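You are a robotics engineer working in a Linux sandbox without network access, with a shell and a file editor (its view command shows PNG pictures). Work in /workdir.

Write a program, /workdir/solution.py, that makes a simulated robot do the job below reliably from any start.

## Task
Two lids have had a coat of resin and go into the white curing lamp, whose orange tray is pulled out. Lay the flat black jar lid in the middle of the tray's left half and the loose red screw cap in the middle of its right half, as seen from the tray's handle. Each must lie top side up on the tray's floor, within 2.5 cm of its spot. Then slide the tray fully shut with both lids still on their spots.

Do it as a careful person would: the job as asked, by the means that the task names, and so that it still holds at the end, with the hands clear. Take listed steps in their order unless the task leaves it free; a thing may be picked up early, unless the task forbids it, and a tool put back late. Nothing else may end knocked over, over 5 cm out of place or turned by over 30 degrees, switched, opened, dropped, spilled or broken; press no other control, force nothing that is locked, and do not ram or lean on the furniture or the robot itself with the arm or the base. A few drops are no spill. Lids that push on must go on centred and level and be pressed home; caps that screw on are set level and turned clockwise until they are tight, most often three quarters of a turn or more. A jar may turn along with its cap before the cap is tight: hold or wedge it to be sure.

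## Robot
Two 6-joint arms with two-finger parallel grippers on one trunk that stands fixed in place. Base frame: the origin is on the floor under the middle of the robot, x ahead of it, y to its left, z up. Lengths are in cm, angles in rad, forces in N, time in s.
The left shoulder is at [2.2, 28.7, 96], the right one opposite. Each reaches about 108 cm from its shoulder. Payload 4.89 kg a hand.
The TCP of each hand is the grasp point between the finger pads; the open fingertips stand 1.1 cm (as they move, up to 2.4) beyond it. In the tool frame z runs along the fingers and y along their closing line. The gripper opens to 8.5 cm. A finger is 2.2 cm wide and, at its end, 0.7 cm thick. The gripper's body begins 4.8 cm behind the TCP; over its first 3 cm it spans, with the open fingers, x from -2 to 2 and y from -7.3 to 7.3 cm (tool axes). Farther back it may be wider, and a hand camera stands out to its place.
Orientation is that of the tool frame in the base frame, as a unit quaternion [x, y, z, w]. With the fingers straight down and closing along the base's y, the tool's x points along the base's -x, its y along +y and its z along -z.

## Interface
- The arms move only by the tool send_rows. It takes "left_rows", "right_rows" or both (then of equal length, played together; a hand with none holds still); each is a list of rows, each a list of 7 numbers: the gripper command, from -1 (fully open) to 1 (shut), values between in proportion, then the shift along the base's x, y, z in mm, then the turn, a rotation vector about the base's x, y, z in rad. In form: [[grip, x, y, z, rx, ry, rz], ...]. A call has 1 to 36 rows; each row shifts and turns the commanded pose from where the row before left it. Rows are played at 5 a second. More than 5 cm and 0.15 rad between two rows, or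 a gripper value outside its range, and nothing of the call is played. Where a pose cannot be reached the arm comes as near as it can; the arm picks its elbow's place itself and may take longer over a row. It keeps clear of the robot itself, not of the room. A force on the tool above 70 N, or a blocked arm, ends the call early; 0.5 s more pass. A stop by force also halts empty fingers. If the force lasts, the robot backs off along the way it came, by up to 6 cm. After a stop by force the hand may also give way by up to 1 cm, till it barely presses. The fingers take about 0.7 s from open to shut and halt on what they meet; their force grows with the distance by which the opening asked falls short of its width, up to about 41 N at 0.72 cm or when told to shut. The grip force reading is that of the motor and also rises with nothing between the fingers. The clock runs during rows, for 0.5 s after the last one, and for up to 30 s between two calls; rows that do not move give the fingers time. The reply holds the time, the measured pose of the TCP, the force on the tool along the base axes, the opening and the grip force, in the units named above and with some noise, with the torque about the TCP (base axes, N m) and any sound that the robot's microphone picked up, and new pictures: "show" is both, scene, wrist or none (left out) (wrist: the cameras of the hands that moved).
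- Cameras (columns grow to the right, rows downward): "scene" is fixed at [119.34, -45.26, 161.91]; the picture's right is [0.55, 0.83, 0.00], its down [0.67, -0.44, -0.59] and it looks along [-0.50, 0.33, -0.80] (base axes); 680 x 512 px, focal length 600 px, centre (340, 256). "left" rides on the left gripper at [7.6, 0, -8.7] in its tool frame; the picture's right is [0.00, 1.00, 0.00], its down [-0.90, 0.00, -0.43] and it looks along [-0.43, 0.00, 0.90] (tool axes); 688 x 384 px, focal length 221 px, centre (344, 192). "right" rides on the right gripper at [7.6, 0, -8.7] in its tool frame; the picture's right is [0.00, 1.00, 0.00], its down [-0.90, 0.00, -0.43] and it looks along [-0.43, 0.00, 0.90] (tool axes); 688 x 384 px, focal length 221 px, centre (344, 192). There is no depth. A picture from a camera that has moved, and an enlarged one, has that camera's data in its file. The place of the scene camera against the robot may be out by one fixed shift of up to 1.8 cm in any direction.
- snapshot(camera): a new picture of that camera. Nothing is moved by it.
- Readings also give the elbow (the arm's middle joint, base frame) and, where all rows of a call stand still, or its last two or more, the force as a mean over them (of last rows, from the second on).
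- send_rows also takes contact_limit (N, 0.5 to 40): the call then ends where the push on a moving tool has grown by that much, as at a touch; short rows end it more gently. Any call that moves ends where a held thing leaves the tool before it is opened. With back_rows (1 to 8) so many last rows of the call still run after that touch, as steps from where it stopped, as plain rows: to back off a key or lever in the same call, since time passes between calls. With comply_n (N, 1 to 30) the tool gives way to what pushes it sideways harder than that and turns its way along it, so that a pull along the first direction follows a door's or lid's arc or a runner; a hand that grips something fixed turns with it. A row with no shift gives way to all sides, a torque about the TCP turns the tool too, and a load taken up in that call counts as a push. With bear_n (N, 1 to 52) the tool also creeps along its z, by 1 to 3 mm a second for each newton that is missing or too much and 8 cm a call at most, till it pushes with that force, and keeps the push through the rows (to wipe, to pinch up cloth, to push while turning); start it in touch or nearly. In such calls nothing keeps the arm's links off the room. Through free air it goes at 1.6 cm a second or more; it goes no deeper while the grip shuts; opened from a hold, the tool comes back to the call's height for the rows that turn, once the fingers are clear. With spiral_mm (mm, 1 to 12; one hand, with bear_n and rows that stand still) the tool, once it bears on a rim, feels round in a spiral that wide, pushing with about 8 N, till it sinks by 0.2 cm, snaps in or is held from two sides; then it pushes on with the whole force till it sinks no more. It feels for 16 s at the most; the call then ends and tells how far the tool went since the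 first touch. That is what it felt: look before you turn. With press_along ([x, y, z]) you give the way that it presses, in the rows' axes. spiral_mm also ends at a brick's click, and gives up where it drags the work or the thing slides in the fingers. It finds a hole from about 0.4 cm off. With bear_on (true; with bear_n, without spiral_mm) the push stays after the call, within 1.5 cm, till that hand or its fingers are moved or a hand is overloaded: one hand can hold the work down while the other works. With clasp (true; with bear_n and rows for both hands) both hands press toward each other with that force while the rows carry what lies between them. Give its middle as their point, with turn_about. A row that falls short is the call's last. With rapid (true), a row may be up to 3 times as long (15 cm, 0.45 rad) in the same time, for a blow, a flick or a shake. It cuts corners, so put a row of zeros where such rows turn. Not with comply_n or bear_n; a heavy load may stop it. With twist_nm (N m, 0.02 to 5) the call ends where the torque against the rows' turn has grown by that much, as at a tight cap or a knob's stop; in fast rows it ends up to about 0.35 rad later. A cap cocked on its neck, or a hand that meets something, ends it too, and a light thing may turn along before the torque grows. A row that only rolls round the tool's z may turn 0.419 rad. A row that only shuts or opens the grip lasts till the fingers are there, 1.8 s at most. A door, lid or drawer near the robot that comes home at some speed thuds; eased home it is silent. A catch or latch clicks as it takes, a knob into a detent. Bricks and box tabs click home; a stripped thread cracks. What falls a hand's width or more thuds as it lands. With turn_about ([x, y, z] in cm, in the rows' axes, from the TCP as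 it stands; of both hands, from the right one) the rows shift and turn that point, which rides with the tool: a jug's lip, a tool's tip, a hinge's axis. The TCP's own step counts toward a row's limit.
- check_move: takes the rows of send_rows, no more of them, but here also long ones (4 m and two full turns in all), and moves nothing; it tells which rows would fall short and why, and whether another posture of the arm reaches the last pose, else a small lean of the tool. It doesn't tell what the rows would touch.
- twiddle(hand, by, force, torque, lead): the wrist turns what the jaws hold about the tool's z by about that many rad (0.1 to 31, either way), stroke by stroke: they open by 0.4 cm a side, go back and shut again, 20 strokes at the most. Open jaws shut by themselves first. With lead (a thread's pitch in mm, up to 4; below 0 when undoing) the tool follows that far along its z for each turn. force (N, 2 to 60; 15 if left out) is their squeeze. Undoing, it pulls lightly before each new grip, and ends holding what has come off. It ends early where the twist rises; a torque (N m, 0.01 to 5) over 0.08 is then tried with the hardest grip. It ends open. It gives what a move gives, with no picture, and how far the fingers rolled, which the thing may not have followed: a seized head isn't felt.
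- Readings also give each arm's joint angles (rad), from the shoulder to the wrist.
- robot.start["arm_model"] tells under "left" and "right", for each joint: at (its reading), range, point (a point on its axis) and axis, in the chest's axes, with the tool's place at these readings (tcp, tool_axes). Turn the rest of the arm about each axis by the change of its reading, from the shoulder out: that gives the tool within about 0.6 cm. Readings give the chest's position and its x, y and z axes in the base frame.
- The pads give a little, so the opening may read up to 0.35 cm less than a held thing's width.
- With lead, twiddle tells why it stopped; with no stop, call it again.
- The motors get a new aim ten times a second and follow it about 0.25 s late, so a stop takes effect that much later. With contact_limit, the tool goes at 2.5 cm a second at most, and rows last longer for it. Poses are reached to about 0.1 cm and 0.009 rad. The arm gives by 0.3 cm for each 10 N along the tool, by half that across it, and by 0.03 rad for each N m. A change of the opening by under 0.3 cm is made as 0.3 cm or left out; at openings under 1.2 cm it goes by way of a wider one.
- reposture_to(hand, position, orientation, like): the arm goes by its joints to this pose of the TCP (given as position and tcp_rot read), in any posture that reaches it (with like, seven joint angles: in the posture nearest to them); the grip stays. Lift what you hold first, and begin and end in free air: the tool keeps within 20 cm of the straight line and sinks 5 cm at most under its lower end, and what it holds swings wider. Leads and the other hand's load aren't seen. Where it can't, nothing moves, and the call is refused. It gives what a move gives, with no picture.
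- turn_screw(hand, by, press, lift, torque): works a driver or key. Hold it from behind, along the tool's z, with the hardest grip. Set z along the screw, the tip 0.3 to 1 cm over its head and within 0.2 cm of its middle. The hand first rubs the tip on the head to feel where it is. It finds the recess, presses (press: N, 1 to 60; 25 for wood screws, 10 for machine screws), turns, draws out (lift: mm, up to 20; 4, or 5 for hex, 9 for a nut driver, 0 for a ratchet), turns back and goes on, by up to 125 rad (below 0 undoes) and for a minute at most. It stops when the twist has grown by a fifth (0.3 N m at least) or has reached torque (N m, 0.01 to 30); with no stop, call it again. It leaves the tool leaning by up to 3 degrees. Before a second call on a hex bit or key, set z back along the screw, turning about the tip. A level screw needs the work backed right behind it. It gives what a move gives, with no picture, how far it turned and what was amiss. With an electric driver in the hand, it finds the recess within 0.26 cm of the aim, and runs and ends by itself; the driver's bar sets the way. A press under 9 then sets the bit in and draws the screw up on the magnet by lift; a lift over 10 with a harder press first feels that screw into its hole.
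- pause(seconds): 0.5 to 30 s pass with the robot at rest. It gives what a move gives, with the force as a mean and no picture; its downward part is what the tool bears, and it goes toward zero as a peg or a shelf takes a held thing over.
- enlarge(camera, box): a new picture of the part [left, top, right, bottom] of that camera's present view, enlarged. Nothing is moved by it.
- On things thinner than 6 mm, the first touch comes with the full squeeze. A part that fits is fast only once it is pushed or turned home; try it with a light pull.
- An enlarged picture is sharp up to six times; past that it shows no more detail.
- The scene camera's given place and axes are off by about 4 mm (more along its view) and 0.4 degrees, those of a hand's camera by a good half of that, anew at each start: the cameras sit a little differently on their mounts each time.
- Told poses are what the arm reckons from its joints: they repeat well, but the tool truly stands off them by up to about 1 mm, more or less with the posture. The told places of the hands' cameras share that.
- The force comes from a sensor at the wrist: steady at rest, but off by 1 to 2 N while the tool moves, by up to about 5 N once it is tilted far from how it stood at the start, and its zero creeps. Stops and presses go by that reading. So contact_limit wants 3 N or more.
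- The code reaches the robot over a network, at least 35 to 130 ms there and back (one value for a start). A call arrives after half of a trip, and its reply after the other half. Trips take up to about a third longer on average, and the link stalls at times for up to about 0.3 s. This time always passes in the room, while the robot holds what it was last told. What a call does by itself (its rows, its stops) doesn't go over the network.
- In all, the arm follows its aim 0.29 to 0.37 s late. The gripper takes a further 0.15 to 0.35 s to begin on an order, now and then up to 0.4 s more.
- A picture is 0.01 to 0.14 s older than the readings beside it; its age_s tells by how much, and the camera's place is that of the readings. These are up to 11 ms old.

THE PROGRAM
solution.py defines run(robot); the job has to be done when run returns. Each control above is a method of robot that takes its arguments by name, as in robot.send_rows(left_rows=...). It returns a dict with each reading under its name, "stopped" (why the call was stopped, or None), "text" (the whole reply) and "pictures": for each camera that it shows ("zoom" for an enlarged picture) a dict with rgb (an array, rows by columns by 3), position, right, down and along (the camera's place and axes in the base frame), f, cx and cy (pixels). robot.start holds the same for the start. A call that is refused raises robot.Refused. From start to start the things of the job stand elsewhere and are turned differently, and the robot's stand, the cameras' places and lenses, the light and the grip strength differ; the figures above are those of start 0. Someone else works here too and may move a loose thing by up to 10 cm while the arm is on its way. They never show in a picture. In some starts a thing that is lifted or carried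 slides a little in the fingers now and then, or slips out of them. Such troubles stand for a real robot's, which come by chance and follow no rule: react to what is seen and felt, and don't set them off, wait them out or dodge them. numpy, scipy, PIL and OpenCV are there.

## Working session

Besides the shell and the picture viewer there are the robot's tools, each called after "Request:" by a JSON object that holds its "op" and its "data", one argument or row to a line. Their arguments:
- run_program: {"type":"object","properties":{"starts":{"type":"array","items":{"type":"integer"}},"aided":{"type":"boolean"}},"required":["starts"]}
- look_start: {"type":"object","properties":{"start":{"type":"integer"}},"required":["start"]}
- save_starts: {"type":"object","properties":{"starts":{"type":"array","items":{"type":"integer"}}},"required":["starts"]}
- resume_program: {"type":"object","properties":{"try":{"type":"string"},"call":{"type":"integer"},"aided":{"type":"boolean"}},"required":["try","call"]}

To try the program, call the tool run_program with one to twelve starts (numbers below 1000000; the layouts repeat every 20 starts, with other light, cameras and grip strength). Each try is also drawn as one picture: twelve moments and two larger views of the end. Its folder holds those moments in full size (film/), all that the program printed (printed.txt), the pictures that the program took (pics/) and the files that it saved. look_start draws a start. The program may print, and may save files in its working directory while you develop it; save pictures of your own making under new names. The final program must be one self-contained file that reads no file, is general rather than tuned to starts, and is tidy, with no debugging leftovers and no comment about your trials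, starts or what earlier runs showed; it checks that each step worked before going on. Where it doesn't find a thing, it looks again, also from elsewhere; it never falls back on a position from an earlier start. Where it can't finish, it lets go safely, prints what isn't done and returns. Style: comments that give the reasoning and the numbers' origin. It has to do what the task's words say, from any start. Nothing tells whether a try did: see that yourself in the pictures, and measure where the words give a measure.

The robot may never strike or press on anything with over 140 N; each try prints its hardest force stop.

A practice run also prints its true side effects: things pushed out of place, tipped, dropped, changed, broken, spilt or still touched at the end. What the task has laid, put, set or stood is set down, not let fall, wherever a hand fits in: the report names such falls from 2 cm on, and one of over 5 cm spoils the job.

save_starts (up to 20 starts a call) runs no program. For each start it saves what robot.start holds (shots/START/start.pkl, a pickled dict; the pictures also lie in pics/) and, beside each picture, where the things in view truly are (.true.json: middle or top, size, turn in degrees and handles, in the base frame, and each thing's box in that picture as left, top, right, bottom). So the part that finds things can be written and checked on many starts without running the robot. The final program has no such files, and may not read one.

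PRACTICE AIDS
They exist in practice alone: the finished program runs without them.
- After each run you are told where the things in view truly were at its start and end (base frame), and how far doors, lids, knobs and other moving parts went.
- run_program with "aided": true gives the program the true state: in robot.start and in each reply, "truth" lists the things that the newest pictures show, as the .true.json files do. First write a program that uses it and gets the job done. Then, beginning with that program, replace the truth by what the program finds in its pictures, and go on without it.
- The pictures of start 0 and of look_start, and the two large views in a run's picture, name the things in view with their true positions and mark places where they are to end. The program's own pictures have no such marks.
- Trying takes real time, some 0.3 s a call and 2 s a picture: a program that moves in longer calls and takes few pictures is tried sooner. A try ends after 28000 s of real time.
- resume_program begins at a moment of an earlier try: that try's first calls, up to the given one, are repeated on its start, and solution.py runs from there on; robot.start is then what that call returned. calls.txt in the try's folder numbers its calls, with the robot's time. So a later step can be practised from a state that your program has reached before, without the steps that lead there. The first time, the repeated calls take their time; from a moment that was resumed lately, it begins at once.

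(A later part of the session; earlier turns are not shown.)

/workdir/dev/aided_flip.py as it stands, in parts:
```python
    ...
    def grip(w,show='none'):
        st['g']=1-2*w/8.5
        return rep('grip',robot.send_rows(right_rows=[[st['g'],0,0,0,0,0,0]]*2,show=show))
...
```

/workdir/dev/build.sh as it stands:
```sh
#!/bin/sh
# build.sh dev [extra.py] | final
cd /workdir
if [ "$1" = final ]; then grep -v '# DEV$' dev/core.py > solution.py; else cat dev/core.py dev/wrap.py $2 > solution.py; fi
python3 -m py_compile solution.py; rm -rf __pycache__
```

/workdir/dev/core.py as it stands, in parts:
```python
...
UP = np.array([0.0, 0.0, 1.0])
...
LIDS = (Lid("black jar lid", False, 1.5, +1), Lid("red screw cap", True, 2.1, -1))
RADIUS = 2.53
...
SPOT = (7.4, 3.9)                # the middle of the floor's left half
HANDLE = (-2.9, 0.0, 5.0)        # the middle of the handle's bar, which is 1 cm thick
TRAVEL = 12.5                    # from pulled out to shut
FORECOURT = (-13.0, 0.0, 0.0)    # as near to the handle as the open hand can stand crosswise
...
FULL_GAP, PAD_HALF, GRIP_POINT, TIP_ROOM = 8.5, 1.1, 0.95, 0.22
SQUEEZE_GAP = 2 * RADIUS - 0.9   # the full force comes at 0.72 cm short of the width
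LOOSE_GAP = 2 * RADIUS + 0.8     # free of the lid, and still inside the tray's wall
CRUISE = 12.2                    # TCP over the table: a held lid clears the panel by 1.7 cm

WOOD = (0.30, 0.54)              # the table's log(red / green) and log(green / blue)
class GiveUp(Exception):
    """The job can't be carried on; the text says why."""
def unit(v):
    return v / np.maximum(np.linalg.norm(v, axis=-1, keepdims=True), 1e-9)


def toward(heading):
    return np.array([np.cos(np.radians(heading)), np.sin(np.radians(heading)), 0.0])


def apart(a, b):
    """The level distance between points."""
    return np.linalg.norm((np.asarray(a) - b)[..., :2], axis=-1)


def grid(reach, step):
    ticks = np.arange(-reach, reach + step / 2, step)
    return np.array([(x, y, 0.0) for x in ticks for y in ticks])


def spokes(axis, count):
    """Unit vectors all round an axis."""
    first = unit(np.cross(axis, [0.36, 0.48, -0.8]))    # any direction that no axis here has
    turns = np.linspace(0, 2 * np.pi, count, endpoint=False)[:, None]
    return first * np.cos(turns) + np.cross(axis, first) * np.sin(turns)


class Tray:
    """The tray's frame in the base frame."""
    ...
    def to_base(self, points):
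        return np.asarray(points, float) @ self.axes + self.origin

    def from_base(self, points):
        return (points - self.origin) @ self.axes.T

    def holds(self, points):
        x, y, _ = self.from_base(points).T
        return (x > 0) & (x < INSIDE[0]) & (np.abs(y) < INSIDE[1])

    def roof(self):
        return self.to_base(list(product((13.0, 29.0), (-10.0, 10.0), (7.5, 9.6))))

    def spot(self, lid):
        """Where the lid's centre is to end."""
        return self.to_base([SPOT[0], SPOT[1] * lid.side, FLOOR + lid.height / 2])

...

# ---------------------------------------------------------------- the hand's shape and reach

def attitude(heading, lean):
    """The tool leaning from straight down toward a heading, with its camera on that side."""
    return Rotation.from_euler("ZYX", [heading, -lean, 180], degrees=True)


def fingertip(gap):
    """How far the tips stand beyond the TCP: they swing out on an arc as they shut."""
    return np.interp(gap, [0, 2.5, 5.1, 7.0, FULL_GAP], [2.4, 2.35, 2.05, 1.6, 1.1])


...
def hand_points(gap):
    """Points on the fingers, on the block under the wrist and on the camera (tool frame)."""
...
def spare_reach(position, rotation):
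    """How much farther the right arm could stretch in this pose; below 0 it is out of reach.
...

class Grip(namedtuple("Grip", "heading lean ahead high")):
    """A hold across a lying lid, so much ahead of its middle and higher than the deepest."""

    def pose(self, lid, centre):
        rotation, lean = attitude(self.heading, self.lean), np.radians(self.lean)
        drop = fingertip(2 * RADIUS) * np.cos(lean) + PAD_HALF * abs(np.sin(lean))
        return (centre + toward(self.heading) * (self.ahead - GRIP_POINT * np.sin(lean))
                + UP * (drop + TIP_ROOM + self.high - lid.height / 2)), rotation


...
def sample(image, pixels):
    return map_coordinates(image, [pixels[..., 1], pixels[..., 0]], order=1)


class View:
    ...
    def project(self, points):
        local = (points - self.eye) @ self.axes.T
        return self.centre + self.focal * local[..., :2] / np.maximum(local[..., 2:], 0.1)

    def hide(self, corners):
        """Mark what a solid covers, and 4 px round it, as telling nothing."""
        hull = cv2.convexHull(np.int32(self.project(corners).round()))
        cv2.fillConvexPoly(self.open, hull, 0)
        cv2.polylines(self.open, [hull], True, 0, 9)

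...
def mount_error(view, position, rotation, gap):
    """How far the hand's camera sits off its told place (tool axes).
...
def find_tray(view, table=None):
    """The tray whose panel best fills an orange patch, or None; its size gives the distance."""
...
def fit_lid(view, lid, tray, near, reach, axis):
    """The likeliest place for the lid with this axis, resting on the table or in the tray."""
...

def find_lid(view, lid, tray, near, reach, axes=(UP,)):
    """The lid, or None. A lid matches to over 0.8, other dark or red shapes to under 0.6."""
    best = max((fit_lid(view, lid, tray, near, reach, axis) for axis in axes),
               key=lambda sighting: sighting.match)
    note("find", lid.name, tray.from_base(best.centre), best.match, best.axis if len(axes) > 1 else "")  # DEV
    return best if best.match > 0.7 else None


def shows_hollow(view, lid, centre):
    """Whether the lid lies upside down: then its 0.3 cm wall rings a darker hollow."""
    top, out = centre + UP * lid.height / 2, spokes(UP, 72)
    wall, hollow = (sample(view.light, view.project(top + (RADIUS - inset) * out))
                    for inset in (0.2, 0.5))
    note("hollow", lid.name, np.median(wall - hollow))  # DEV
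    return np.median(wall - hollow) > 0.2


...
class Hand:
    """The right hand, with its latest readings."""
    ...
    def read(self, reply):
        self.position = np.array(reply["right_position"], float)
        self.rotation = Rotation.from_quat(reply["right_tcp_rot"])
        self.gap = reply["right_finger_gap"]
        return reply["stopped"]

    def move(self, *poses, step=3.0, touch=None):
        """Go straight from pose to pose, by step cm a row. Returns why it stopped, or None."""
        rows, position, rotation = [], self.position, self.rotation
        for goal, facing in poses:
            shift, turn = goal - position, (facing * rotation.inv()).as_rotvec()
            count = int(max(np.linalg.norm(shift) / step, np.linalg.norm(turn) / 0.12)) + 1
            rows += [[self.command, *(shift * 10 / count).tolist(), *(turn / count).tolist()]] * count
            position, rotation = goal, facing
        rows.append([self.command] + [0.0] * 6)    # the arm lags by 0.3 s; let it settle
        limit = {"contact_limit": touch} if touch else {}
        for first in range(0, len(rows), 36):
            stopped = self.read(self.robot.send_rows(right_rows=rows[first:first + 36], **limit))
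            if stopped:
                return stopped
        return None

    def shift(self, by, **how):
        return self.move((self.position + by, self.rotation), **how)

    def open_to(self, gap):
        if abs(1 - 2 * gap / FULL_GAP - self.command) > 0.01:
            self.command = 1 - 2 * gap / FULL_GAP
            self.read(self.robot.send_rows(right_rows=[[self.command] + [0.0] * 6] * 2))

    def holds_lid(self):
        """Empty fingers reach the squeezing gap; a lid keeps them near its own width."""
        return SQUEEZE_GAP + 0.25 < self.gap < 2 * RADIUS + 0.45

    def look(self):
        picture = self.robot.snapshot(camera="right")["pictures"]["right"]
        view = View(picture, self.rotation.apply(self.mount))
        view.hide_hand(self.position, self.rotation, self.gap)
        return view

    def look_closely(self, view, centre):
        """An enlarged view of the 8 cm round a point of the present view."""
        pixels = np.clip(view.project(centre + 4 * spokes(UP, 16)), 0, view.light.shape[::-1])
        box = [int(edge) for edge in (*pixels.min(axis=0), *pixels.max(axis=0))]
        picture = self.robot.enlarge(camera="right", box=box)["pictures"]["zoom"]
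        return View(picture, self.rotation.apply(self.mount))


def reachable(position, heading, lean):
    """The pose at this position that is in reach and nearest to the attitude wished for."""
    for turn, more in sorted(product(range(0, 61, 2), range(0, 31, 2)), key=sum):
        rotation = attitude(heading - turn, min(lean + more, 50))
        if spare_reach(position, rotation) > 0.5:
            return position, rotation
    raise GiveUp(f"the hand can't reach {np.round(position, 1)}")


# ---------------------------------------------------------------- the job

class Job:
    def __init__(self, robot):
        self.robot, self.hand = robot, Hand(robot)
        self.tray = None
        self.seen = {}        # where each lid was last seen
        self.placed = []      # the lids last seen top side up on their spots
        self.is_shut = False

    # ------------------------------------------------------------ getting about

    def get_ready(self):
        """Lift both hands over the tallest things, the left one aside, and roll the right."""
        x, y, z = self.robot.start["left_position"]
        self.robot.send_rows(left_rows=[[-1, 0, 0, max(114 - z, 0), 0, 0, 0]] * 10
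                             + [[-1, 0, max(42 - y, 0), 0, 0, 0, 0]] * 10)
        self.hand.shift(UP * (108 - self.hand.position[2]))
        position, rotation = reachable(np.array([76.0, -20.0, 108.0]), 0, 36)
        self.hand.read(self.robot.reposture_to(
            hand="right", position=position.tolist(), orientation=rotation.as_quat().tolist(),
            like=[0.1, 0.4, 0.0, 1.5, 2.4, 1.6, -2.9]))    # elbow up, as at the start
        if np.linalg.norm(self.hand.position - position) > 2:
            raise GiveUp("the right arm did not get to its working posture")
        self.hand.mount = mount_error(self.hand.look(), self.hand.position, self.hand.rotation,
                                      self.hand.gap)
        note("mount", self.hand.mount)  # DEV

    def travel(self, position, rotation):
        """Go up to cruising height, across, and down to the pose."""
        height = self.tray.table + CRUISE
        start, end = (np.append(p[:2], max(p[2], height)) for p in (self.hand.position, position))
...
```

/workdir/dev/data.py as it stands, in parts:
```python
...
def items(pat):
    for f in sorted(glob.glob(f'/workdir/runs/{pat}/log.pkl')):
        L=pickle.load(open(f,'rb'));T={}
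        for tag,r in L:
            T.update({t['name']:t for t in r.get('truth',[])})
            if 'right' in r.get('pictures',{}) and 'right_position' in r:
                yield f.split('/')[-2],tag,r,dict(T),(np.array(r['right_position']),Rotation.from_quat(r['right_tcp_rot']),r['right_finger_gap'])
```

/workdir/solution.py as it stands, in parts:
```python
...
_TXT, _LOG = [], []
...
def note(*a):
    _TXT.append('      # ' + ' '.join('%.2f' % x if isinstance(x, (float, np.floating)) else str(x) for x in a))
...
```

```bash
cd /workdir && cat > dev/ed.py <<'E'
class Ed:
    def __init__(s,f='/workdir/dev/core.py'): s.f=f;s.s=open(f).read()
    def rep(s,a,b):
        assert s.s.count(a)==1,(s.s.count(a),a)
        s.s=s.s.replace(a,b)
    def between(s,a,b,new):
        i=s.s.index(a);j=s.s.index(b,i) if b else len(s.s)
        s.s=s.s[:i]+new+s.s[j:]
    def save(s): open(s.f,'w').write(s.s)
E
python3 - <<'E'
import sys;sys.path.insert(0,'dev')
from ed import Ed
e=Ed()
e.between('def find_lid(','def shows_hollow','''def find_lid(view, lid, tray, near, reach, tilted=False):
    """The lid lying flat, or else leaning or on its edge; None if nothing matches well.

    Other dark shapes match a flat lid to 0.6 at most, and a tilted one to 0.72.
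    """
    axes = [unit(out + rise * UP) for out in spokes(UP, 24) for rise in (0.05, 0.5, 1.4)]
    best = max((fit_lid(view, lid, tray, near, reach, axis) for axis in (axes if tilted else [UP])),
               key=lambda sighting: sighting.match)
    note("find", lid.name, tray.from_base(best.centre), best.match, best.axis if tilted else "")  # DEV
    return best if best.match > (0.76 if tilted else 0.7) else None


''')
e.between('    def move(self, *poses','    def shift(self','''    def move(self, *poses, step=3.0, touch=None, press=None):
        """Go straight from pose to pose, by step cm a row. Returns why it stopped, or None.

        touch is the force that ends the move, press the force to keep up downward.
        """
        rows, position, rotation = [], self.position, self.rotation
        for goal, facing in poses:
            shift, turn = goal - position, (facing * rotation.inv()).as_rotvec()
            count = int(max(np.linalg.norm(shift) / step, np.linalg.norm(turn) / 0.12)) + 1
            rows += [[self.command, *(shift * 10 / count).tolist(), *(turn / count).tolist()]] * count
            position, rotation = goal, facing
        rows.append([self.command] + [0.0] * 6)    # the arm lags by 0.3 s; let it settle
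        how = {"contact_limit": touch} if touch else {}
        if press:
            how.update(bear_n=press, press_along=[0, 0, -1])
        for first in range(0, len(rows), 36):
            stopped = self.read(self.robot.send_rows(right_rows=rows[first:first + 36], **how))
            if stopped:
                return stopped
        return None

''')
e.between('def reachable(',None,'''def reachable(position, heading, lean):
    """The pose in reach that is nearest to this one: turned and leant, or else less far out."""
    changes = sorted(product(range(0, 61, 2), range(0, 31, 2)), key=sum)
    for back, (turn, more) in product(range(0, 31, 3), changes):
        pose = position - (back, 0, 0), attitude(heading - turn, min(lean + more, MOST_LEAN))
        if spare_reach(*pose) > 0.5:
            return pose
    raise GiveUp(f"the hand can't reach {np.round(position, 1)}")


def turning_poses(lid, centre):
    """The hand's poses to turn a lid over: take it, stand it up, take it anew, lay it down."""
    (start, forward), (end, backward) = (grip.pose(lid, centre) for grip in TURNING_GRIPS)
    quarter, on_edge = backward * forward.inv(), centre + UP * (RADIUS - lid.height / 2)
    return [(start, forward), (on_edge + quarter.apply(start - centre), backward),
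            (on_edge + quarter.inv().apply(end - centre), forward), (end, backward)]


def raised(pose, by):
    return pose[0] + UP * by, pose[1]


def roomiest(choices, room):
    """Of choices in order of liking, the first with the most room; None if none has any."""
    best, most = None, 0.0
    for choice in choices:
        leeway = room(choice)
        if leeway > most + 0.01:
            best, most = choice, leeway
        if most >= AMPLE:
            break
    return best


# ---------------------------------------------------------------- the job

class Job:
    def __init__(self, robot):
        self.robot, self.hand = robot, Hand(robot)
        self.tray = self.pulled_out = None    # the tray now, and as it was found
        self.seen = {}         # where each lid was last seen
        self.placed = set()    # the lids that were set down on their spots and still lie there
        self.cramped = []      # places of a lid where the fingers met something beside it

    # ------------------------------------------------------------ getting about

    def get_ready(self):
        """Lift both hands over the tallest things, the left one aside, and roll the right."""
        _, y, z = self.robot.start["left_position"]
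        aside = self.robot.send_rows(left_rows=[[-1, 0, 0, max(114 - z, 0), 0, 0, 0]] * 10
                                     + [[-1, 0, max(42 - y, 0), 0, 0, 0, 0]] * 10)
        if aside["stopped"] or self.hand.shift(UP * (108 - self.hand.position[2])):
            raise GiveUp("an arm is blocked")
        position, rotation = reachable(np.array([76.0, -20.0, 108.0]), 0, 36)
        self.hand.read(self.robot.reposture_to(
            hand="right", position=position.tolist(), orientation=rotation.as_quat().tolist(),
            like=[0.1, 0.4, 0.0, 1.5, 2.4, 1.6, -2.9]))    # elbow up, last joint half a turn on
        if np.linalg.norm(self.hand.position - position) > 2:
            raise GiveUp("the right arm did not get to its working posture")
        self.hand.mount = mount_error(self.hand.look(), self.hand.position, self.hand.rotation,
                                      self.hand.gap)
        note("mount", self.hand.mount)  # DEV

    def travel(self, position, rotation):
        """Go up to cruising height, across, and down to the pose. Returns why it stopped."""
        height = self.tray.table + CRUISE
        start, end = (np.append(p[:2], max(p[2], height)) for p in (self.hand.position, position))
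        return self.hand.move((start, self.hand.rotation), (end, rotation), (position, rotation))

    def look_down_on(self, point, height):
        """A view from over the point, with the TCP so high over the table."""
        position = np.append(point[:2], self.tray.table + height) - 2 * self.tray.axes[0]
        self.travel(*reachable(position, self.tray.heading, 30))
        view = self.hand.look()
        view.hide(self.tray.roof())    # its display and key are dark, too
        return view

    # ------------------------------------------------------------ finding things

    def find_lamp(self):
        """Look over the space in front of the robot, from further places if need be."""
        for place in ((76, -20), (62, -20), (70, 5), (70, -45), (48, -30)):
            self.hand.move(reachable(np.array([*place, 108.0]), 0, 36))
            self.tray = find_tray(self.hand.look())
            if self.tray:
                self.measure_tray(table=None)
                self.pulled_out = self.tray
                return
        raise GiveUp("the lamp's orange tray is nowhere to be seen")

    def measure_tray(self, table):
        """Measure the tray anew from close in front, where its panel shows large."""
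        for place in ((-8, 0, 14), (-12, -4, 16), (-20, 3, 24)):
            self.travel(*reachable(self.tray.to_base(place), self.tray.heading, 45))
            tray = find_tray(self.hand.look(), table)
            if tray:
                note("tray", tray.origin, tray.heading)  # DEV
                self.tray = tray
                return
        raise GiveUp("the tray is no longer to be seen")

    def lookouts(self, lid):
        """Points to look down on, with heights: the lid's last place, then all round."""
        if lid in self.seen:
            yield self.seen[lid], CRUISE
        for x, y in ((-16, 0), (5, 0), (-4, -18), (-4, 14), (-30, -6)):
            yield self.tray.to_base((x, y, 0)), 24

    def search(self, lid):
        """A sighting of the lid that a look from close above bears out, and that view."""
        for tilted in (False, True):
            for point, height in self.lookouts(lid):
                for _ in range(4):
                    under_handle = self.tray.clearance([point + 4 * UP]) < 1.5
                    view = self.look_down_on(point - 7 * under_handle * self.tray.axes[0], height)
                    found = find_lid(view, lid, self.tray, point, 26, tilted)
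                    if not found:
                        break
                    if height == CRUISE and apart(found.centre, point) < 2.5:
                        self.seen[lid] = found.centre
                        return found, view
                    point, height = found.centre, CRUISE
        raise GiveUp(f"the {lid.name} is nowhere to be seen")

    def upside_down(self, view, lid, centre):
        close = self.hand.look_closely(view, centre)
        return shows_hollow(close, lid, fit_lid(close, lid, self.tray, centre, 0.4, UP).centre)

    def check_placed(self):
        """Strike off a lid that isn't top side up on its spot. 1.5 cm leaves 1 for errors."""
        view = self.look_down_on(self.tray.to_base((SPOT[0], 0, 0)), CRUISE)
        for lid in sorted(self.placed):
            found = find_lid(view, lid, self.tray, self.tray.spot(lid), 16)
            if found:
                self.seen[lid] = found.centre
            if (not found or apart(found.centre, self.tray.spot(lid)) > 1.5
                    or self.upside_down(view, lid, found.centre)):
                self.placed.remove(lid)

    # ------------------------------------------------------------ finding room

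    def clearance(self, lid, points):
        """The least distance from the points to the lamp or to the other lid."""
        points = np.array(points)
        return min([self.tray.clearance(points)] + [
            np.maximum(apart(points, centre) - RADIUS, points[:, 2] - centre[2] - other.height / 2).min()
            for other, centre in self.seen.items() if other != lid])

    def hand_room(self, lid, poses, gap):
        """The hand's least leeway in these poses. 0.35 cm of spare reach count as ample."""
        reach = 2 * min(spare_reach(*pose) for pose in poses) - 0.2
        if reach <= 0:
            return reach
        shape = hand_points(gap)
        return min(reach, self.clearance(lid, np.vstack([p + turn.apply(shape) for p, turn in poses])))

    def grip_room(self, lid, centre, grip, gap):
        """The leeway for coming down on a lid here with this grip, and for rising again."""
        return self.hand_room(lid, [raised(grip.pose(lid, centre), z) for z in (0, 2, 4)], gap)

    def openness(self, lid, point):
        """How good a place is for a lid: clear of things, and near where it is handled."""
        home = self.tray.spot(lid) if self.tray.holds(point) else self.tray.to_base(FORECOURT)
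        room = self.clearance(lid, [np.append(point[:2], self.tray.table + z) for z in (1.5, 5)])
        return min(room, 7) - 0.3 * apart(point, home)

    def spot_taken(self, lid):
        return self.clearance(lid, [self.tray.spot(lid)]) < RADIUS + 1.2

    def plan_carry(self, lid, centre, goal, gap):
        """Grips to take the lid and to lay it, of one lean so that it stays level; or None."""
        def room(grips):
            return min(self.grip_room(lid, centre, grips[0], gap),
                       self.grip_room(lid, goal, grips[1], LOOSE_GAP))

        def pairs():
            for lean in range(20, 42, 2):
                grips = [Grip(self.tray.heading - turn, lean) for turn in range(0, 93, 4)]
                laying = roomiest(grips, lambda grip: self.grip_room(lid, goal, grip, LOOSE_GAP))
                taking = laying and roomiest(grips, lambda grip: self.grip_room(lid, centre, grip, gap))
                if taking:
                    yield taking, laying

        overhead = np.append(centre[:2], self.tray.table + HANDLE[2])
        if (self.tray.clearance([overhead]) < RADIUS + 0.1
                or any(apart(centre, place) < 2 for place in self.cramped)):
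            return None
        return roomiest(pairs(), room)

    def clear_place(self, lid):
        """A place before the handle with room to turn the lid over, and the barest wood round it."""
        view = self.look_down_on(self.tray.to_base(FORECOURT), 24)
        litter = view.open * (np.hypot(view.red - WOOD[0], view.yellow - WOOD[1]) > 0.25)

        def merit(place):
            swept = place + grid(1, 0.1) * (5, 11, 0)    # by the fingers, the camera and the block
            swept = swept[apart(swept, self.seen[lid]) > RADIUS + 1]
            room = self.hand_room(lid, turning_poses(lid, place), WIDE_GAP)
            return (min(room, 1, self.clearance(lid, [place]) - RADIUS - 1)
                    - 5 * sample(litter, view.project(swept)).mean()
                    - 0.01 * apart(place, self.tray.to_base(FORECOURT)))

        return max(self.tray.to_base(FORECOURT + grid(8, 2) + UP * lid.height / 2), key=merit)

    # ------------------------------------------------------------ handling a lid

    def close_on_lid(self):
        """Squeeze. A gap well under the lid's width means a miss, or a hold off its middle."""
        self.hand.open_to(SQUEEZE_GAP)
        if abs(self.hand.gap - 2 * RADIUS) > 0.3:
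            self.hand.open_to(LOOSE_GAP)
        return self.hand.holds_lid()

    def pick(self, lid, centre, grip, gap):
        """Take the lid, after a last look that it still lies under the fingers."""
        self.hand.open_to(gap)
        self.travel(*raised(grip.pose(lid, centre), 6))
        found = find_lid(self.hand.look(), lid, self.tray, centre, 12)
        if found:
            self.seen[lid] = found.centre
            if apart(found.centre, centre) > 0.6:
                return False
        pose = grip.pose(lid, self.seen[lid])
        if self.hand.move(pose, touch=5) and self.hand.move(pose, step=0.2, touch=7):
            self.cramped.append(centre)
            return False
        return self.close_on_lid()

    def set_down(self, pose):
        """Lower the held lid till the ground bears it, and let go. False if it slipped out."""
        if self.hand.holds_lid():
            self.hand.move(raised(pose, 0.9), touch=5)
        for touch in (3.5, 6):    # noise, or a lid that has tipped in the fingers, ends it early
            if self.hand.holds_lid() and self.hand.position[2] > pose[0][2] + 0.3:
                self.hand.move(raised(pose, -1.5), step=0.12, touch=touch)
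        held = self.hand.holds_lid()
        self.hand.open_to(LOOSE_GAP)
        return held

    def carry(self, lid, centre, goal):
        """Move the lid to the goal. Where it can't be taken, draw it into the open instead."""
        gap = LOOSE_GAP if self.tray.holds(centre) else WIDE_GAP
        grips = self.plan_carry(lid, centre, goal, gap)
        note("plan", grips)  # DEV
        if not grips:
            ways = grid(4, 0.5)
            ways = ways[self.tray.holds(centre + ways) == self.tray.holds(centre)]
            self.draw(lid, centre + UP * lid.height / 2, 1.5,
                      max(ways, key=lambda way: self.openness(lid, centre + way)))
            return False
        if not self.pick(lid, centre, grips[0], gap):
            return False
        pose = grips[1].pose(lid, goal)
        above = np.append(pose[0][:2], self.tray.table + CRUISE) - 0.6 * self.tray.axes[0], pose[1]
        if self.travel(*above) and self.hand.holds_lid():    # up there the arm reaches 0.4 less far
            raise GiveUp("the arm was stopped on its way")
        laid = self.set_down(pose)
        self.seen[lid] = goal if laid else np.append(self.hand.position[:2], centre[2])
        if apart(self.hand.position, goal) < 2:
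            self.hand.move(above, step=1.5)
        return laid

    def draw(self, lid, top, span, way):
        """Set the shut fingers lightly on the lid, within span of its top's middle, and pull."""
        def path(choice):
            offset, lean, turn = choice
            rotation = attitude(self.tray.heading - turn, lean)
            on = top + offset - rotation.apply([-PAD_HALF, 0, fingertip(0)])
            return [(p, rotation) for p in (on - rotation.apply([0, 0, 3]), on, on + way)]

        def room(choice):
            before, on, after = path(choice)
            return self.hand_room(lid, [raised(on, -lid.height), raised(after, -lid.height), on] + [
                raised(pose, z) for pose in (before, after) for z in (0, 2, 4)], 0)

        offsets = [np.zeros(3), *(spokes(UP, 8) * span / 2), *(spokes(UP, 8) * span)]
        choice = roomiest(product(offsets, range(12, MOST_LEAN + 1, 4), (0, 8, 24)), room)
        note("draw", choice, way)  # DEV
        if not choice:
            raise GiveUp(f"the hand has no room at the {lid.name}")
        before, on, _ = path(choice)
        self.hand.open_to(0)
        self.travel(*raised(before, 2))
        self.hand.move(before, raised(on, 0.7), touch=5)
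        self.hand.move(raised(on, -lid.height), step=0.12, touch=4)
        self.hand.shift(way, step=0.25, press=4)
        self.hand.shift(3 * UP, step=1)
        self.travel(*raised((self.hand.position, self.hand.rotation), 4))
        self.hand.open_to(WIDE_GAP)

    def topple(self, lid, found):
        """Draw a lid that leans or stands on its edge to its open side, so that it lies flat."""
        way = max((sign * 3.5 * unit(found.axis * (1, 1, 0)) for sign in (1, -1)),
                  key=lambda way: self.openness(lid, found.centre + way) + way @ found.axis)
        rise = min(RADIUS, lid.height / 2 / found.axis[2])
        self.draw(lid, found.centre + UP * rise, 0.4, way)

    def turn_over(self, lid):
        """Turn the lid by two quarters. In between it stands on its edge, fenced by the fingers."""
        if not self.pick(lid, self.seen[lid], TURNING_GRIPS[0], WIDE_GAP):
            return
        taken, stood, retaken, laid = turning_poses(lid, self.seen[lid])
        self.hand.move(raised(taken, 3.3), raised(stood, 1.5))
        if self.set_down(stood) and not self.hand.move(retaken) and self.close_on_lid():
            self.hand.move(raised(retaken, 1.5), raised(laid, 3.3))
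            self.set_down(laid)

    def bring(self, lid):
        """Look how the lid lies now, and take the next step toward having it on its spot."""
        found, view = self.search(lid)
        for other in set(LIDS) - {lid}:
            beside = find_lid(view, other, self.tray, found.centre, 16)
            if beside:
                self.seen[other] = beside.centre
        if found.axis[2] < 1:
            self.topple(lid, found)
        elif self.upside_down(view, lid, found.centre):
            if self.carry(lid, found.centre, self.clear_place(lid)):
                self.turn_over(lid)
        elif self.spot_taken(lid):
            self.carry(lid, found.centre, self.clear_place(lid))
        elif self.carry(lid, found.centre, self.tray.spot(lid)):
            self.placed.add(lid)

    def load(self):
        """Work on the lids till both are placed; a fall can cost a lid four more steps."""
        for _ in range(20):
            self.bring(min((lid for lid in LIDS if lid not in self.placed), key=self.spot_taken))
            if self.placed:
                self.check_placed()
            self.measure_tray(self.tray.table)
            if len(self.placed) == len(LIDS):
                return
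        raise GiveUp("the lids did not stay on their spots")

    # ------------------------------------------------------------ shutting the tray

    def shut(self):
        """Push the handle home with the ends of the shut fingers, too slowly to shift a lid."""
        inward = self.tray.axes[0]
        home = self.tray.origin + inward * (TRAVEL - max(self.pulled_out.from_base(self.tray.origin)[0], 0))
        self.hand.open_to(0)
        for force in (8, 14):    # the tray slides at about 1 N
            left, bar = (home - self.tray.origin) @ inward, self.tray.to_base(HANDLE)
            _, rotation = reachable(bar + (left - 1) * inward, self.tray.heading, MOST_LEAN)
            touching = bar - rotation.apply([0, 0, fingertip(0) + 0.5])
            self.travel(touching - 3 * inward + 2 * UP, rotation)
            self.hand.move((touching - 1.5 * inward, rotation), touch=force)
            felt = (self.hand.move((touching + (left - 0.6) * inward, rotation), step=0.4, touch=force)
                    or self.hand.move((touching + (TRAVEL + 1) * inward, rotation), step=0.05, touch=force))
            self.hand.shift(UP - 4 * inward, step=1.5)
            self.tray = Tray(home, self.tray.heading)
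            self.measure_tray(self.tray.table)
            if felt and (home - self.tray.origin) @ inward < 0.3:
                return
        raise GiveUp("the tray does not slide home")

    def let_go(self):
        """Set down what is still held, right where it is, and lift the hand clear."""
        if self.hand.holds_lid():
            self.hand.shift(UP * (self.tray.table - self.hand.position[2]), step=0.3, touch=5)
            self.hand.open_to(LOOSE_GAP)
        if self.tray:
            self.hand.shift(UP * max(self.tray.table + CRUISE - self.hand.position[2], 0), touch=10)


def run(robot):
    job = Job(robot)
    try:
        job.get_ready()
        job.find_lamp()
        job.load()
        job.shut()
        print("Done: both lids lie on their spots and the tray is shut.")
    except (GiveUp, robot.Refused) as why:
        undone = [f"the {lid.name} is not laid on its spot" for lid in LIDS if lid not in job.placed]
        print(f"Not done: {', '.join(undone + ['the tray is not shut'])} ({why}).")
        job.let_go()
''')
e.between('class Grip(','# ------','''class Grip(namedtuple("Grip", "heading lean")):
    """A hold across the middle of a lying lid."""

    def pose(self, lid, centre):
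        lean = np.radians(self.lean)
        drop = fingertip(2 * RADIUS) * np.cos(lean) + PAD_HALF * abs(np.sin(lean))
        return (centre - toward(self.heading) * GRIP_POINT * np.sin(lean)
                + UP * (drop + TIP_ROOM - lid.height / 2)), attitude(self.heading, self.lean)


# A quarter turn apart, and across the arm, where its wrist stays off the table. The camera
# allows less lean to its side than the block does to the other.
TURNING_GRIPS = (Grip(-82, 55), Grip(-82, -35))


''')
e.rep('''CRUISE = 12.2 ''','''WIDE_GAP = 2 * RADIUS + 2.0      # for coming down on a lid in the open
MOST_LEAN = 48                   # leant further forward, the wrist nears the table
AMPLE = 0.5                      # room enough beside the hand: places are seen to 0.25 cm
CRUISE = 12.2 ''')
e.rep("return (points - self.origin) @ self.axes.T","return (np.asarray(points) - self.origin) @ self.axes.T")
e.save()
E
cat > dev/x_chaos.py <<'E'
# dev only: let the lid fall during carries to its spot, to test the recoveries
import random
NAMES = dict(zip(LIDS, ('jar lid', 'resin canister cap')))
_S = {'drops': {l: 0 for l in LIDS}}
DROPS, ROWS, TRUE_FLIP = 3, (6, 12), True
_carry, _travel, _upside, _bring = Job.carry, Job.travel, Job.upside_down, Job.bring
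def carry(self, lid, centre, goal):
    _S.setdefault('rnd', random.Random(int(abs(self.robot.start['right_position'][0]) * 1000)))
    _S['lid'] = lid if self.tray.holds(goal) and not self.tray.holds(centre) and _S['drops'][lid] < DROPS else None
    try: return _carry(self, lid, centre, goal)
    finally: _S['lid'] = None
def travel(self, position, rotation):
    hand = self.hand
    if not (_S.get('lid') and hand.holds_lid()): return _travel(self, position, rotation)
    _S['drops'][_S['lid']] += 1
    rows, pos, rot = [], hand.position, hand.rotation
    for goal, facing in ((np.append(pos[:2], position[2]), rot), (position, rotation)):
        shift, turn = goal - pos, (facing * rot.inv()).as_rotvec()
        count = int(np.linalg.norm(shift) / 3) + 1
        rows += [[hand.command, *(shift * 10 / count).tolist(), *(turn / count).tolist()] for _ in range(count)]
        pos, rot = goal, facing
    k = max(len(rows) - _S['rnd'].choice([2, 3, 4, 4, 5, 5, 6, 6, 7]), 2)
    rows = (rows + [[0] * 7 for _ in range(3)])[:k + 3]
    hand.command = 1 - 2 * 5.7 / FULL_GAP
    for r in rows[k:]: r[0] = hand.command
    hand.read(self.robot.send_rows(right_rows=rows)); hand.read(self.robot.pause(seconds=0.5))
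    note('CHAOS')
    return 'dropped'
def upside_down(self, view, lid, centre):
    got, true = _upside(self, view, lid, centre), self.robot.T[NAMES[lid]]['tilt'] > 90
    _LOG[-1][1]['hollow'] = (LIDS.index(lid), centre, self.hand.mount, self.tray.origin, self.tray.heading)
    if got != true: note('WRONG SIDE', got, true)
    return true if TRUE_FLIP else got
def bring(self, lid):
    t = self.robot.T[NAMES[lid]]
    note('BRING', lid.name[:3], self.tray.from_base(t['centre']).round(1), t['tilt'], self.robot.T['curing lamp drawer']['now'])
    return _bring(self, lid)
Job.carry, Job.travel, Job.upside_down, Job.bring = carry, travel, upside_down, bring
E
dev/build.sh dev dev/x_chaos.py; sed -i 's/for _ in range(20):/for _ in range(30):/' solution.py
```

```text
(no output)
```

Request:
{"op": "run_program", "data": {
  "starts": [40,41,42],
  "aided": true
}}

```text
start 40: the program ran to its end; ended at 645 s after 339 calls; force stops 0; side effects: none; picture: runs/009_start40/film.png
truly, at the start (base frame, cm): jar lid middle [82.0, -10.0, 78.7], turned -90.0 degrees; curing lamp tray top [105.9, -17.0, 79.3], turned -90.0 degrees; resin canister cap middle [85.0, -24.0, 79.0], turned -90.0 degrees; curing lamp drawer middle [103.2, -17.0, 80.8], slid to 12.5 (shut 0.0, open 12.5); spray bottle trigger middle [43.7, 16.4, 100.5], turned to -0.0 degrees (shut 0.0, open 20.0); spray bottle middle [45.0, 13.0, 91.5], turned -70.0 degrees; wax tin middle [57.0, -2.0, 79.2], turned -90.0 degrees; sanding block middle [73.0, -30.0, 79.5], turned -10.0 degrees; dosing cup middle [49.0, 30.0, 82.1], turned -90.0 degrees; resin coaster middle [73.0, -3.0, 78.4], turned -50.0 degrees; felt polishing pad middle [59.0, -14.0, 80.2], turned -90.0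 degrees; stirring stick middle [37.0, -1.0, 78.1], turned -87.0 degrees; stirring stick middle [33.5, -1.0, 78.1], turned -91.0 degrees; resin coaster middle [72.0, -16.0, 78.4], turned -10.0 degrees; stirring stick middle [30.0, -1.0, 78.1], turned -95.0 degrees; cotton cloth middle [41.2, -24.2, 78.1], its own corners [[28.1, -12.5, 78.1], [29.3, -36.4, 78.1], [53.5, -35.4, 78.1], [52.3, -11.5, 78.1]], 100% lying open
truly, at the end (base frame, cm): jar lid middle [118.7, -13.0, 80.2], turned -160.0 degrees; curing lamp tray top [118.4, -17.0, 79.3], turned -90.0 degrees; resin canister cap middle [118.7, -20.8, 80.5], turned 99.0 degrees; curing lamp drawer middle [115.7, -17.0, 80.8], slid to -0.0 (shut 0.0, open 12.5); start key middle [116.0, -21.5, 87.5], slid to -0.0 (shut 0.0, open 0.2); curing lamp middle [120.0, -17.0, 82.7], turned -90.0 degrees; spirit level middle [107.0, -2.0, 80.0], turned -2.0 degrees; spray bottle trigger middle [43.7, 16.4, 100.5], turned to -0.0 degrees (shut 0.0, open 20.0); resin coaster middle [72.0, -16.0, 78.4], turned -10.0 degrees; latex glove middle [61.9, 57.8, 84.6]; latex glove middle [61.0, 60.6, 85.3]; dosing cup middle [49.0, 30.0, 82.1], turned -90.0 degrees; sanding block middle [73.0, -30.0, 79.5], turned -10.0 degrees; resin coaster middle [73.0, -3.0, 78.4], turned -50.0 degrees; glove box middle [62.3, 56.9, 81.3], turned -84.0 degrees; spray bottle middle [45.0, 13.0, 91.5], turned -70.0 degrees
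truly, parts that move: curing lamp drawer slides from 0 (shut) to 125 (open) mm: 125 at the start, -0 to 125 on the way, -0 at the end; spray bottle trigger turns from 0 (shut) to 20 (open) degrees: -0 at the start, -0 to -0 on the way, -0 at the end; start key slides from 0 (shut) to 2 (open) mm: -0 at the start, -0 to -0 on the way, -0 at the end
Done: both lids lie on their spots and the tray is shut.

start 41: the program ran to its end; ended at 378 s after 229 calls; force stops 0; side effects: none; picture: runs/009_start41/film.png
truly, at the start (base frame, cm): jar lid middle [77.0, -10.0, 78.7], turned -90.0 degrees; curing lamp tray top [100.9, -17.0, 79.3], turned -90.0 degrees; resin canister cap middle [80.0, -24.0, 79.0], turned -90.0 degrees; curing lamp drawer middle [98.2, -17.0, 80.8], slid to 12.5 (shut 0.0, open 12.5); spray bottle trigger middle [38.7, 16.4, 100.5], turned to -0.0 degrees (shut 0.0, open 20.0); spray bottle middle [40.0, 13.0, 91.5], turned -70.0 degrees; wax tin middle [52.0, -2.0, 79.2], turned -90.0 degrees; dosing cup middle [44.0, 30.0, 82.1], turned -90.0 degrees; sanding block middle [68.0, -30.0, 79.5], turned -10.0 degrees; resin coaster middle [68.0, -3.0, 78.4], turned -50.0 degrees; felt polishing pad middle [54.0, -14.0, 80.2], turned -90.0 degrees; stirring stick middle [32.0, -1.0, 78.1], turned -87.0 degrees; stirring stick middle [28.5, -1.0, 78.1], turned -91.0 degrees; resin coaster middle [67.0, -16.0, 78.4], turned -10.0 degrees; stirring stick middle [25.0, -1.0, 78.1], turned -95.0 degrees; coaster mould middle [86.0, 25.0, 79.1], turned -90.0 degrees
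truly, at the end (base frame, cm): jar lid middle [113.9, -13.1, 80.2], turned -153.0 degrees; resin canister cap middle [113.8, -20.9, 80.5], turned -90.0 degrees; curing lamp drawer middle [110.7, -17.0, 80.8], slid to -0.0 (shut 0.0, open 12.5); start key middle [111.0, -21.5, 87.5], slid to -0.0 (shut 0.0, open 0.2); curing lamp middle [115.0, -17.0, 82.7], turned -90.0 degrees; spirit level middle [102.0, -2.0, 80.0], turned -2.0 degrees; spray bottle trigger middle [38.7, 16.4, 100.5], turned to -0.0 degrees (shut 0.0, open 20.0); latex glove middle [56.9, 57.8, 84.6]; resin coaster middle [67.0, -16.0, 78.4], turned -10.0 degrees; latex glove middle [56.0, 60.6, 85.3]; sanding block middle [68.0, -30.0, 79.5], turned -10.0 degrees; dosing cup middle [44.0, 30.0, 82.1], turned -90.0 degrees; glove box middle [57.3, 56.9, 81.3], turned -84.0 degrees; resin coaster middle [68.0, -3.0, 78.4], turned -50.0 degrees; spray bottle middle [40.0, 13.0, 91.5], turned -70.0 degrees; coaster mould middle [99.0, 24.0, 79.1], turned -90.0 degrees
truly, parts that move: curing lamp drawer slides from 0 (shut) to 125 (open) mm: 125 at the start, -0 to 125 on the way, -0 at the end; spray bottle trigger turns from 0 (shut) to 20 (open) degrees: -0 at the start, -0 to -0 on the way, -0 at the end; start key slides from 0 (shut) to 2 (open) mm: -0 at the start, -0 to -0 on the way, -0 at the end
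Done: both lids lie on their spots and the tray is shut.

start 42: the program ran to its end; ended at 337 s after 214 calls; force stops 0; side effects: none; picture: runs/009_start42/film.png
truly, at the start (base frame, cm): jar lid middle [77.0, -5.0, 78.7], turned -90.0 degrees; curing lamp tray top [100.9, -12.0, 79.3], turned -90.0 degrees; resin canister cap middle [80.0, -19.0, 79.0], turned -90.0 degrees; curing lamp drawer middle [98.2, -12.0, 80.8], slid to 12.5 (shut 0.0, open 12.5); spray bottle trigger middle [38.8, 21.4, 100.5], turned to -0.0 degrees (shut 0.0, open 20.0); spray bottle middle [40.0, 18.0, 91.5], turned -70.0 degrees; sanding block middle [68.0, -25.0, 79.5], turned -10.0 degrees; wax tin middle [52.0, 3.0, 79.2], turned -90.0 degrees; dosing cup middle [44.0, 35.0, 82.1], turned -90.0 degrees; resin coaster middle [68.0, 2.0, 78.4], turned -50.0 degrees; felt polishing pad middle [54.0, -9.0, 80.2], turned -90.0 degrees; stirring stick middle [32.0, 4.0, 78.1], turned -87.0 degrees; resin coaster middle [67.0, -11.0, 78.4], turned -10.0 degrees; sponge middle [30.0, 33.0, 79.6]; stirring stick middle [28.5, 4.0, 78.1], turned -91.0 degrees; cotton cloth middle [36.2, -19.2, 78.1], its own corners [[23.1, -7.5, 78.1], [24.3, -31.4, 78.1], [48.5, -30.4, 78.1], [47.3, -6.5, 78.1]], 100% lying open
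truly, at the end (base frame, cm): jar lid middle [113.9, -8.1, 80.2], turned -71.0 degrees; resin canister cap middle [113.9, -16.0, 80.5], turned -128.0 degrees; curing lamp drawer middle [110.7, -12.0, 80.8], slid to -0.0 (shut 0.0, open 12.5); start key middle [111.0, -16.5, 87.5], slid to -0.0 (shut 0.0, open 0.2); curing lamp middle [115.0, -12.0, 82.7], turned -90.0 degrees; spirit level middle [102.0, 3.0, 80.0], turned -2.0 degrees; spray bottle trigger middle [38.8, 21.4, 100.5], turned to -0.0 degrees (shut 0.0, open 20.0); resin coaster middle [67.0, -11.0, 78.4], turned -10.0 degrees; dosing cup middle [44.0, 35.0, 82.1], turned -90.0 degrees; sanding block middle [68.0, -25.0, 79.5], turned -10.0 degrees; resin coaster middle [68.0, 2.0, 78.4], turned -50.0 degrees; latex glove middle [56.9, 62.8, 84.6]; latex glove middle [56.0, 65.6, 85.3]; spray bottle middle [40.0, 18.0, 91.5], turned -70.0 degrees; glove box middle [57.3, 61.9, 81.3], turned -84.0 degrees; sponge middle [30.0, 33.0, 79.6]
truly, parts that move: curing lamp drawer slides from 0 (shut) to 125 (open) mm: 125 at the start, -0 to 125 on the way, -0 at the end; spray bottle trigger turns from 0 (shut) to 20 (open) degrees: -0 at the start, -0 to -0 on the way, -0 at the end; start key slides from 0 (shut) to 2 (open) mm: -0 at the start, -0 to -0 on the way, -0 at the end
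Done: both lids lie on their spots and the tray is shut.
```

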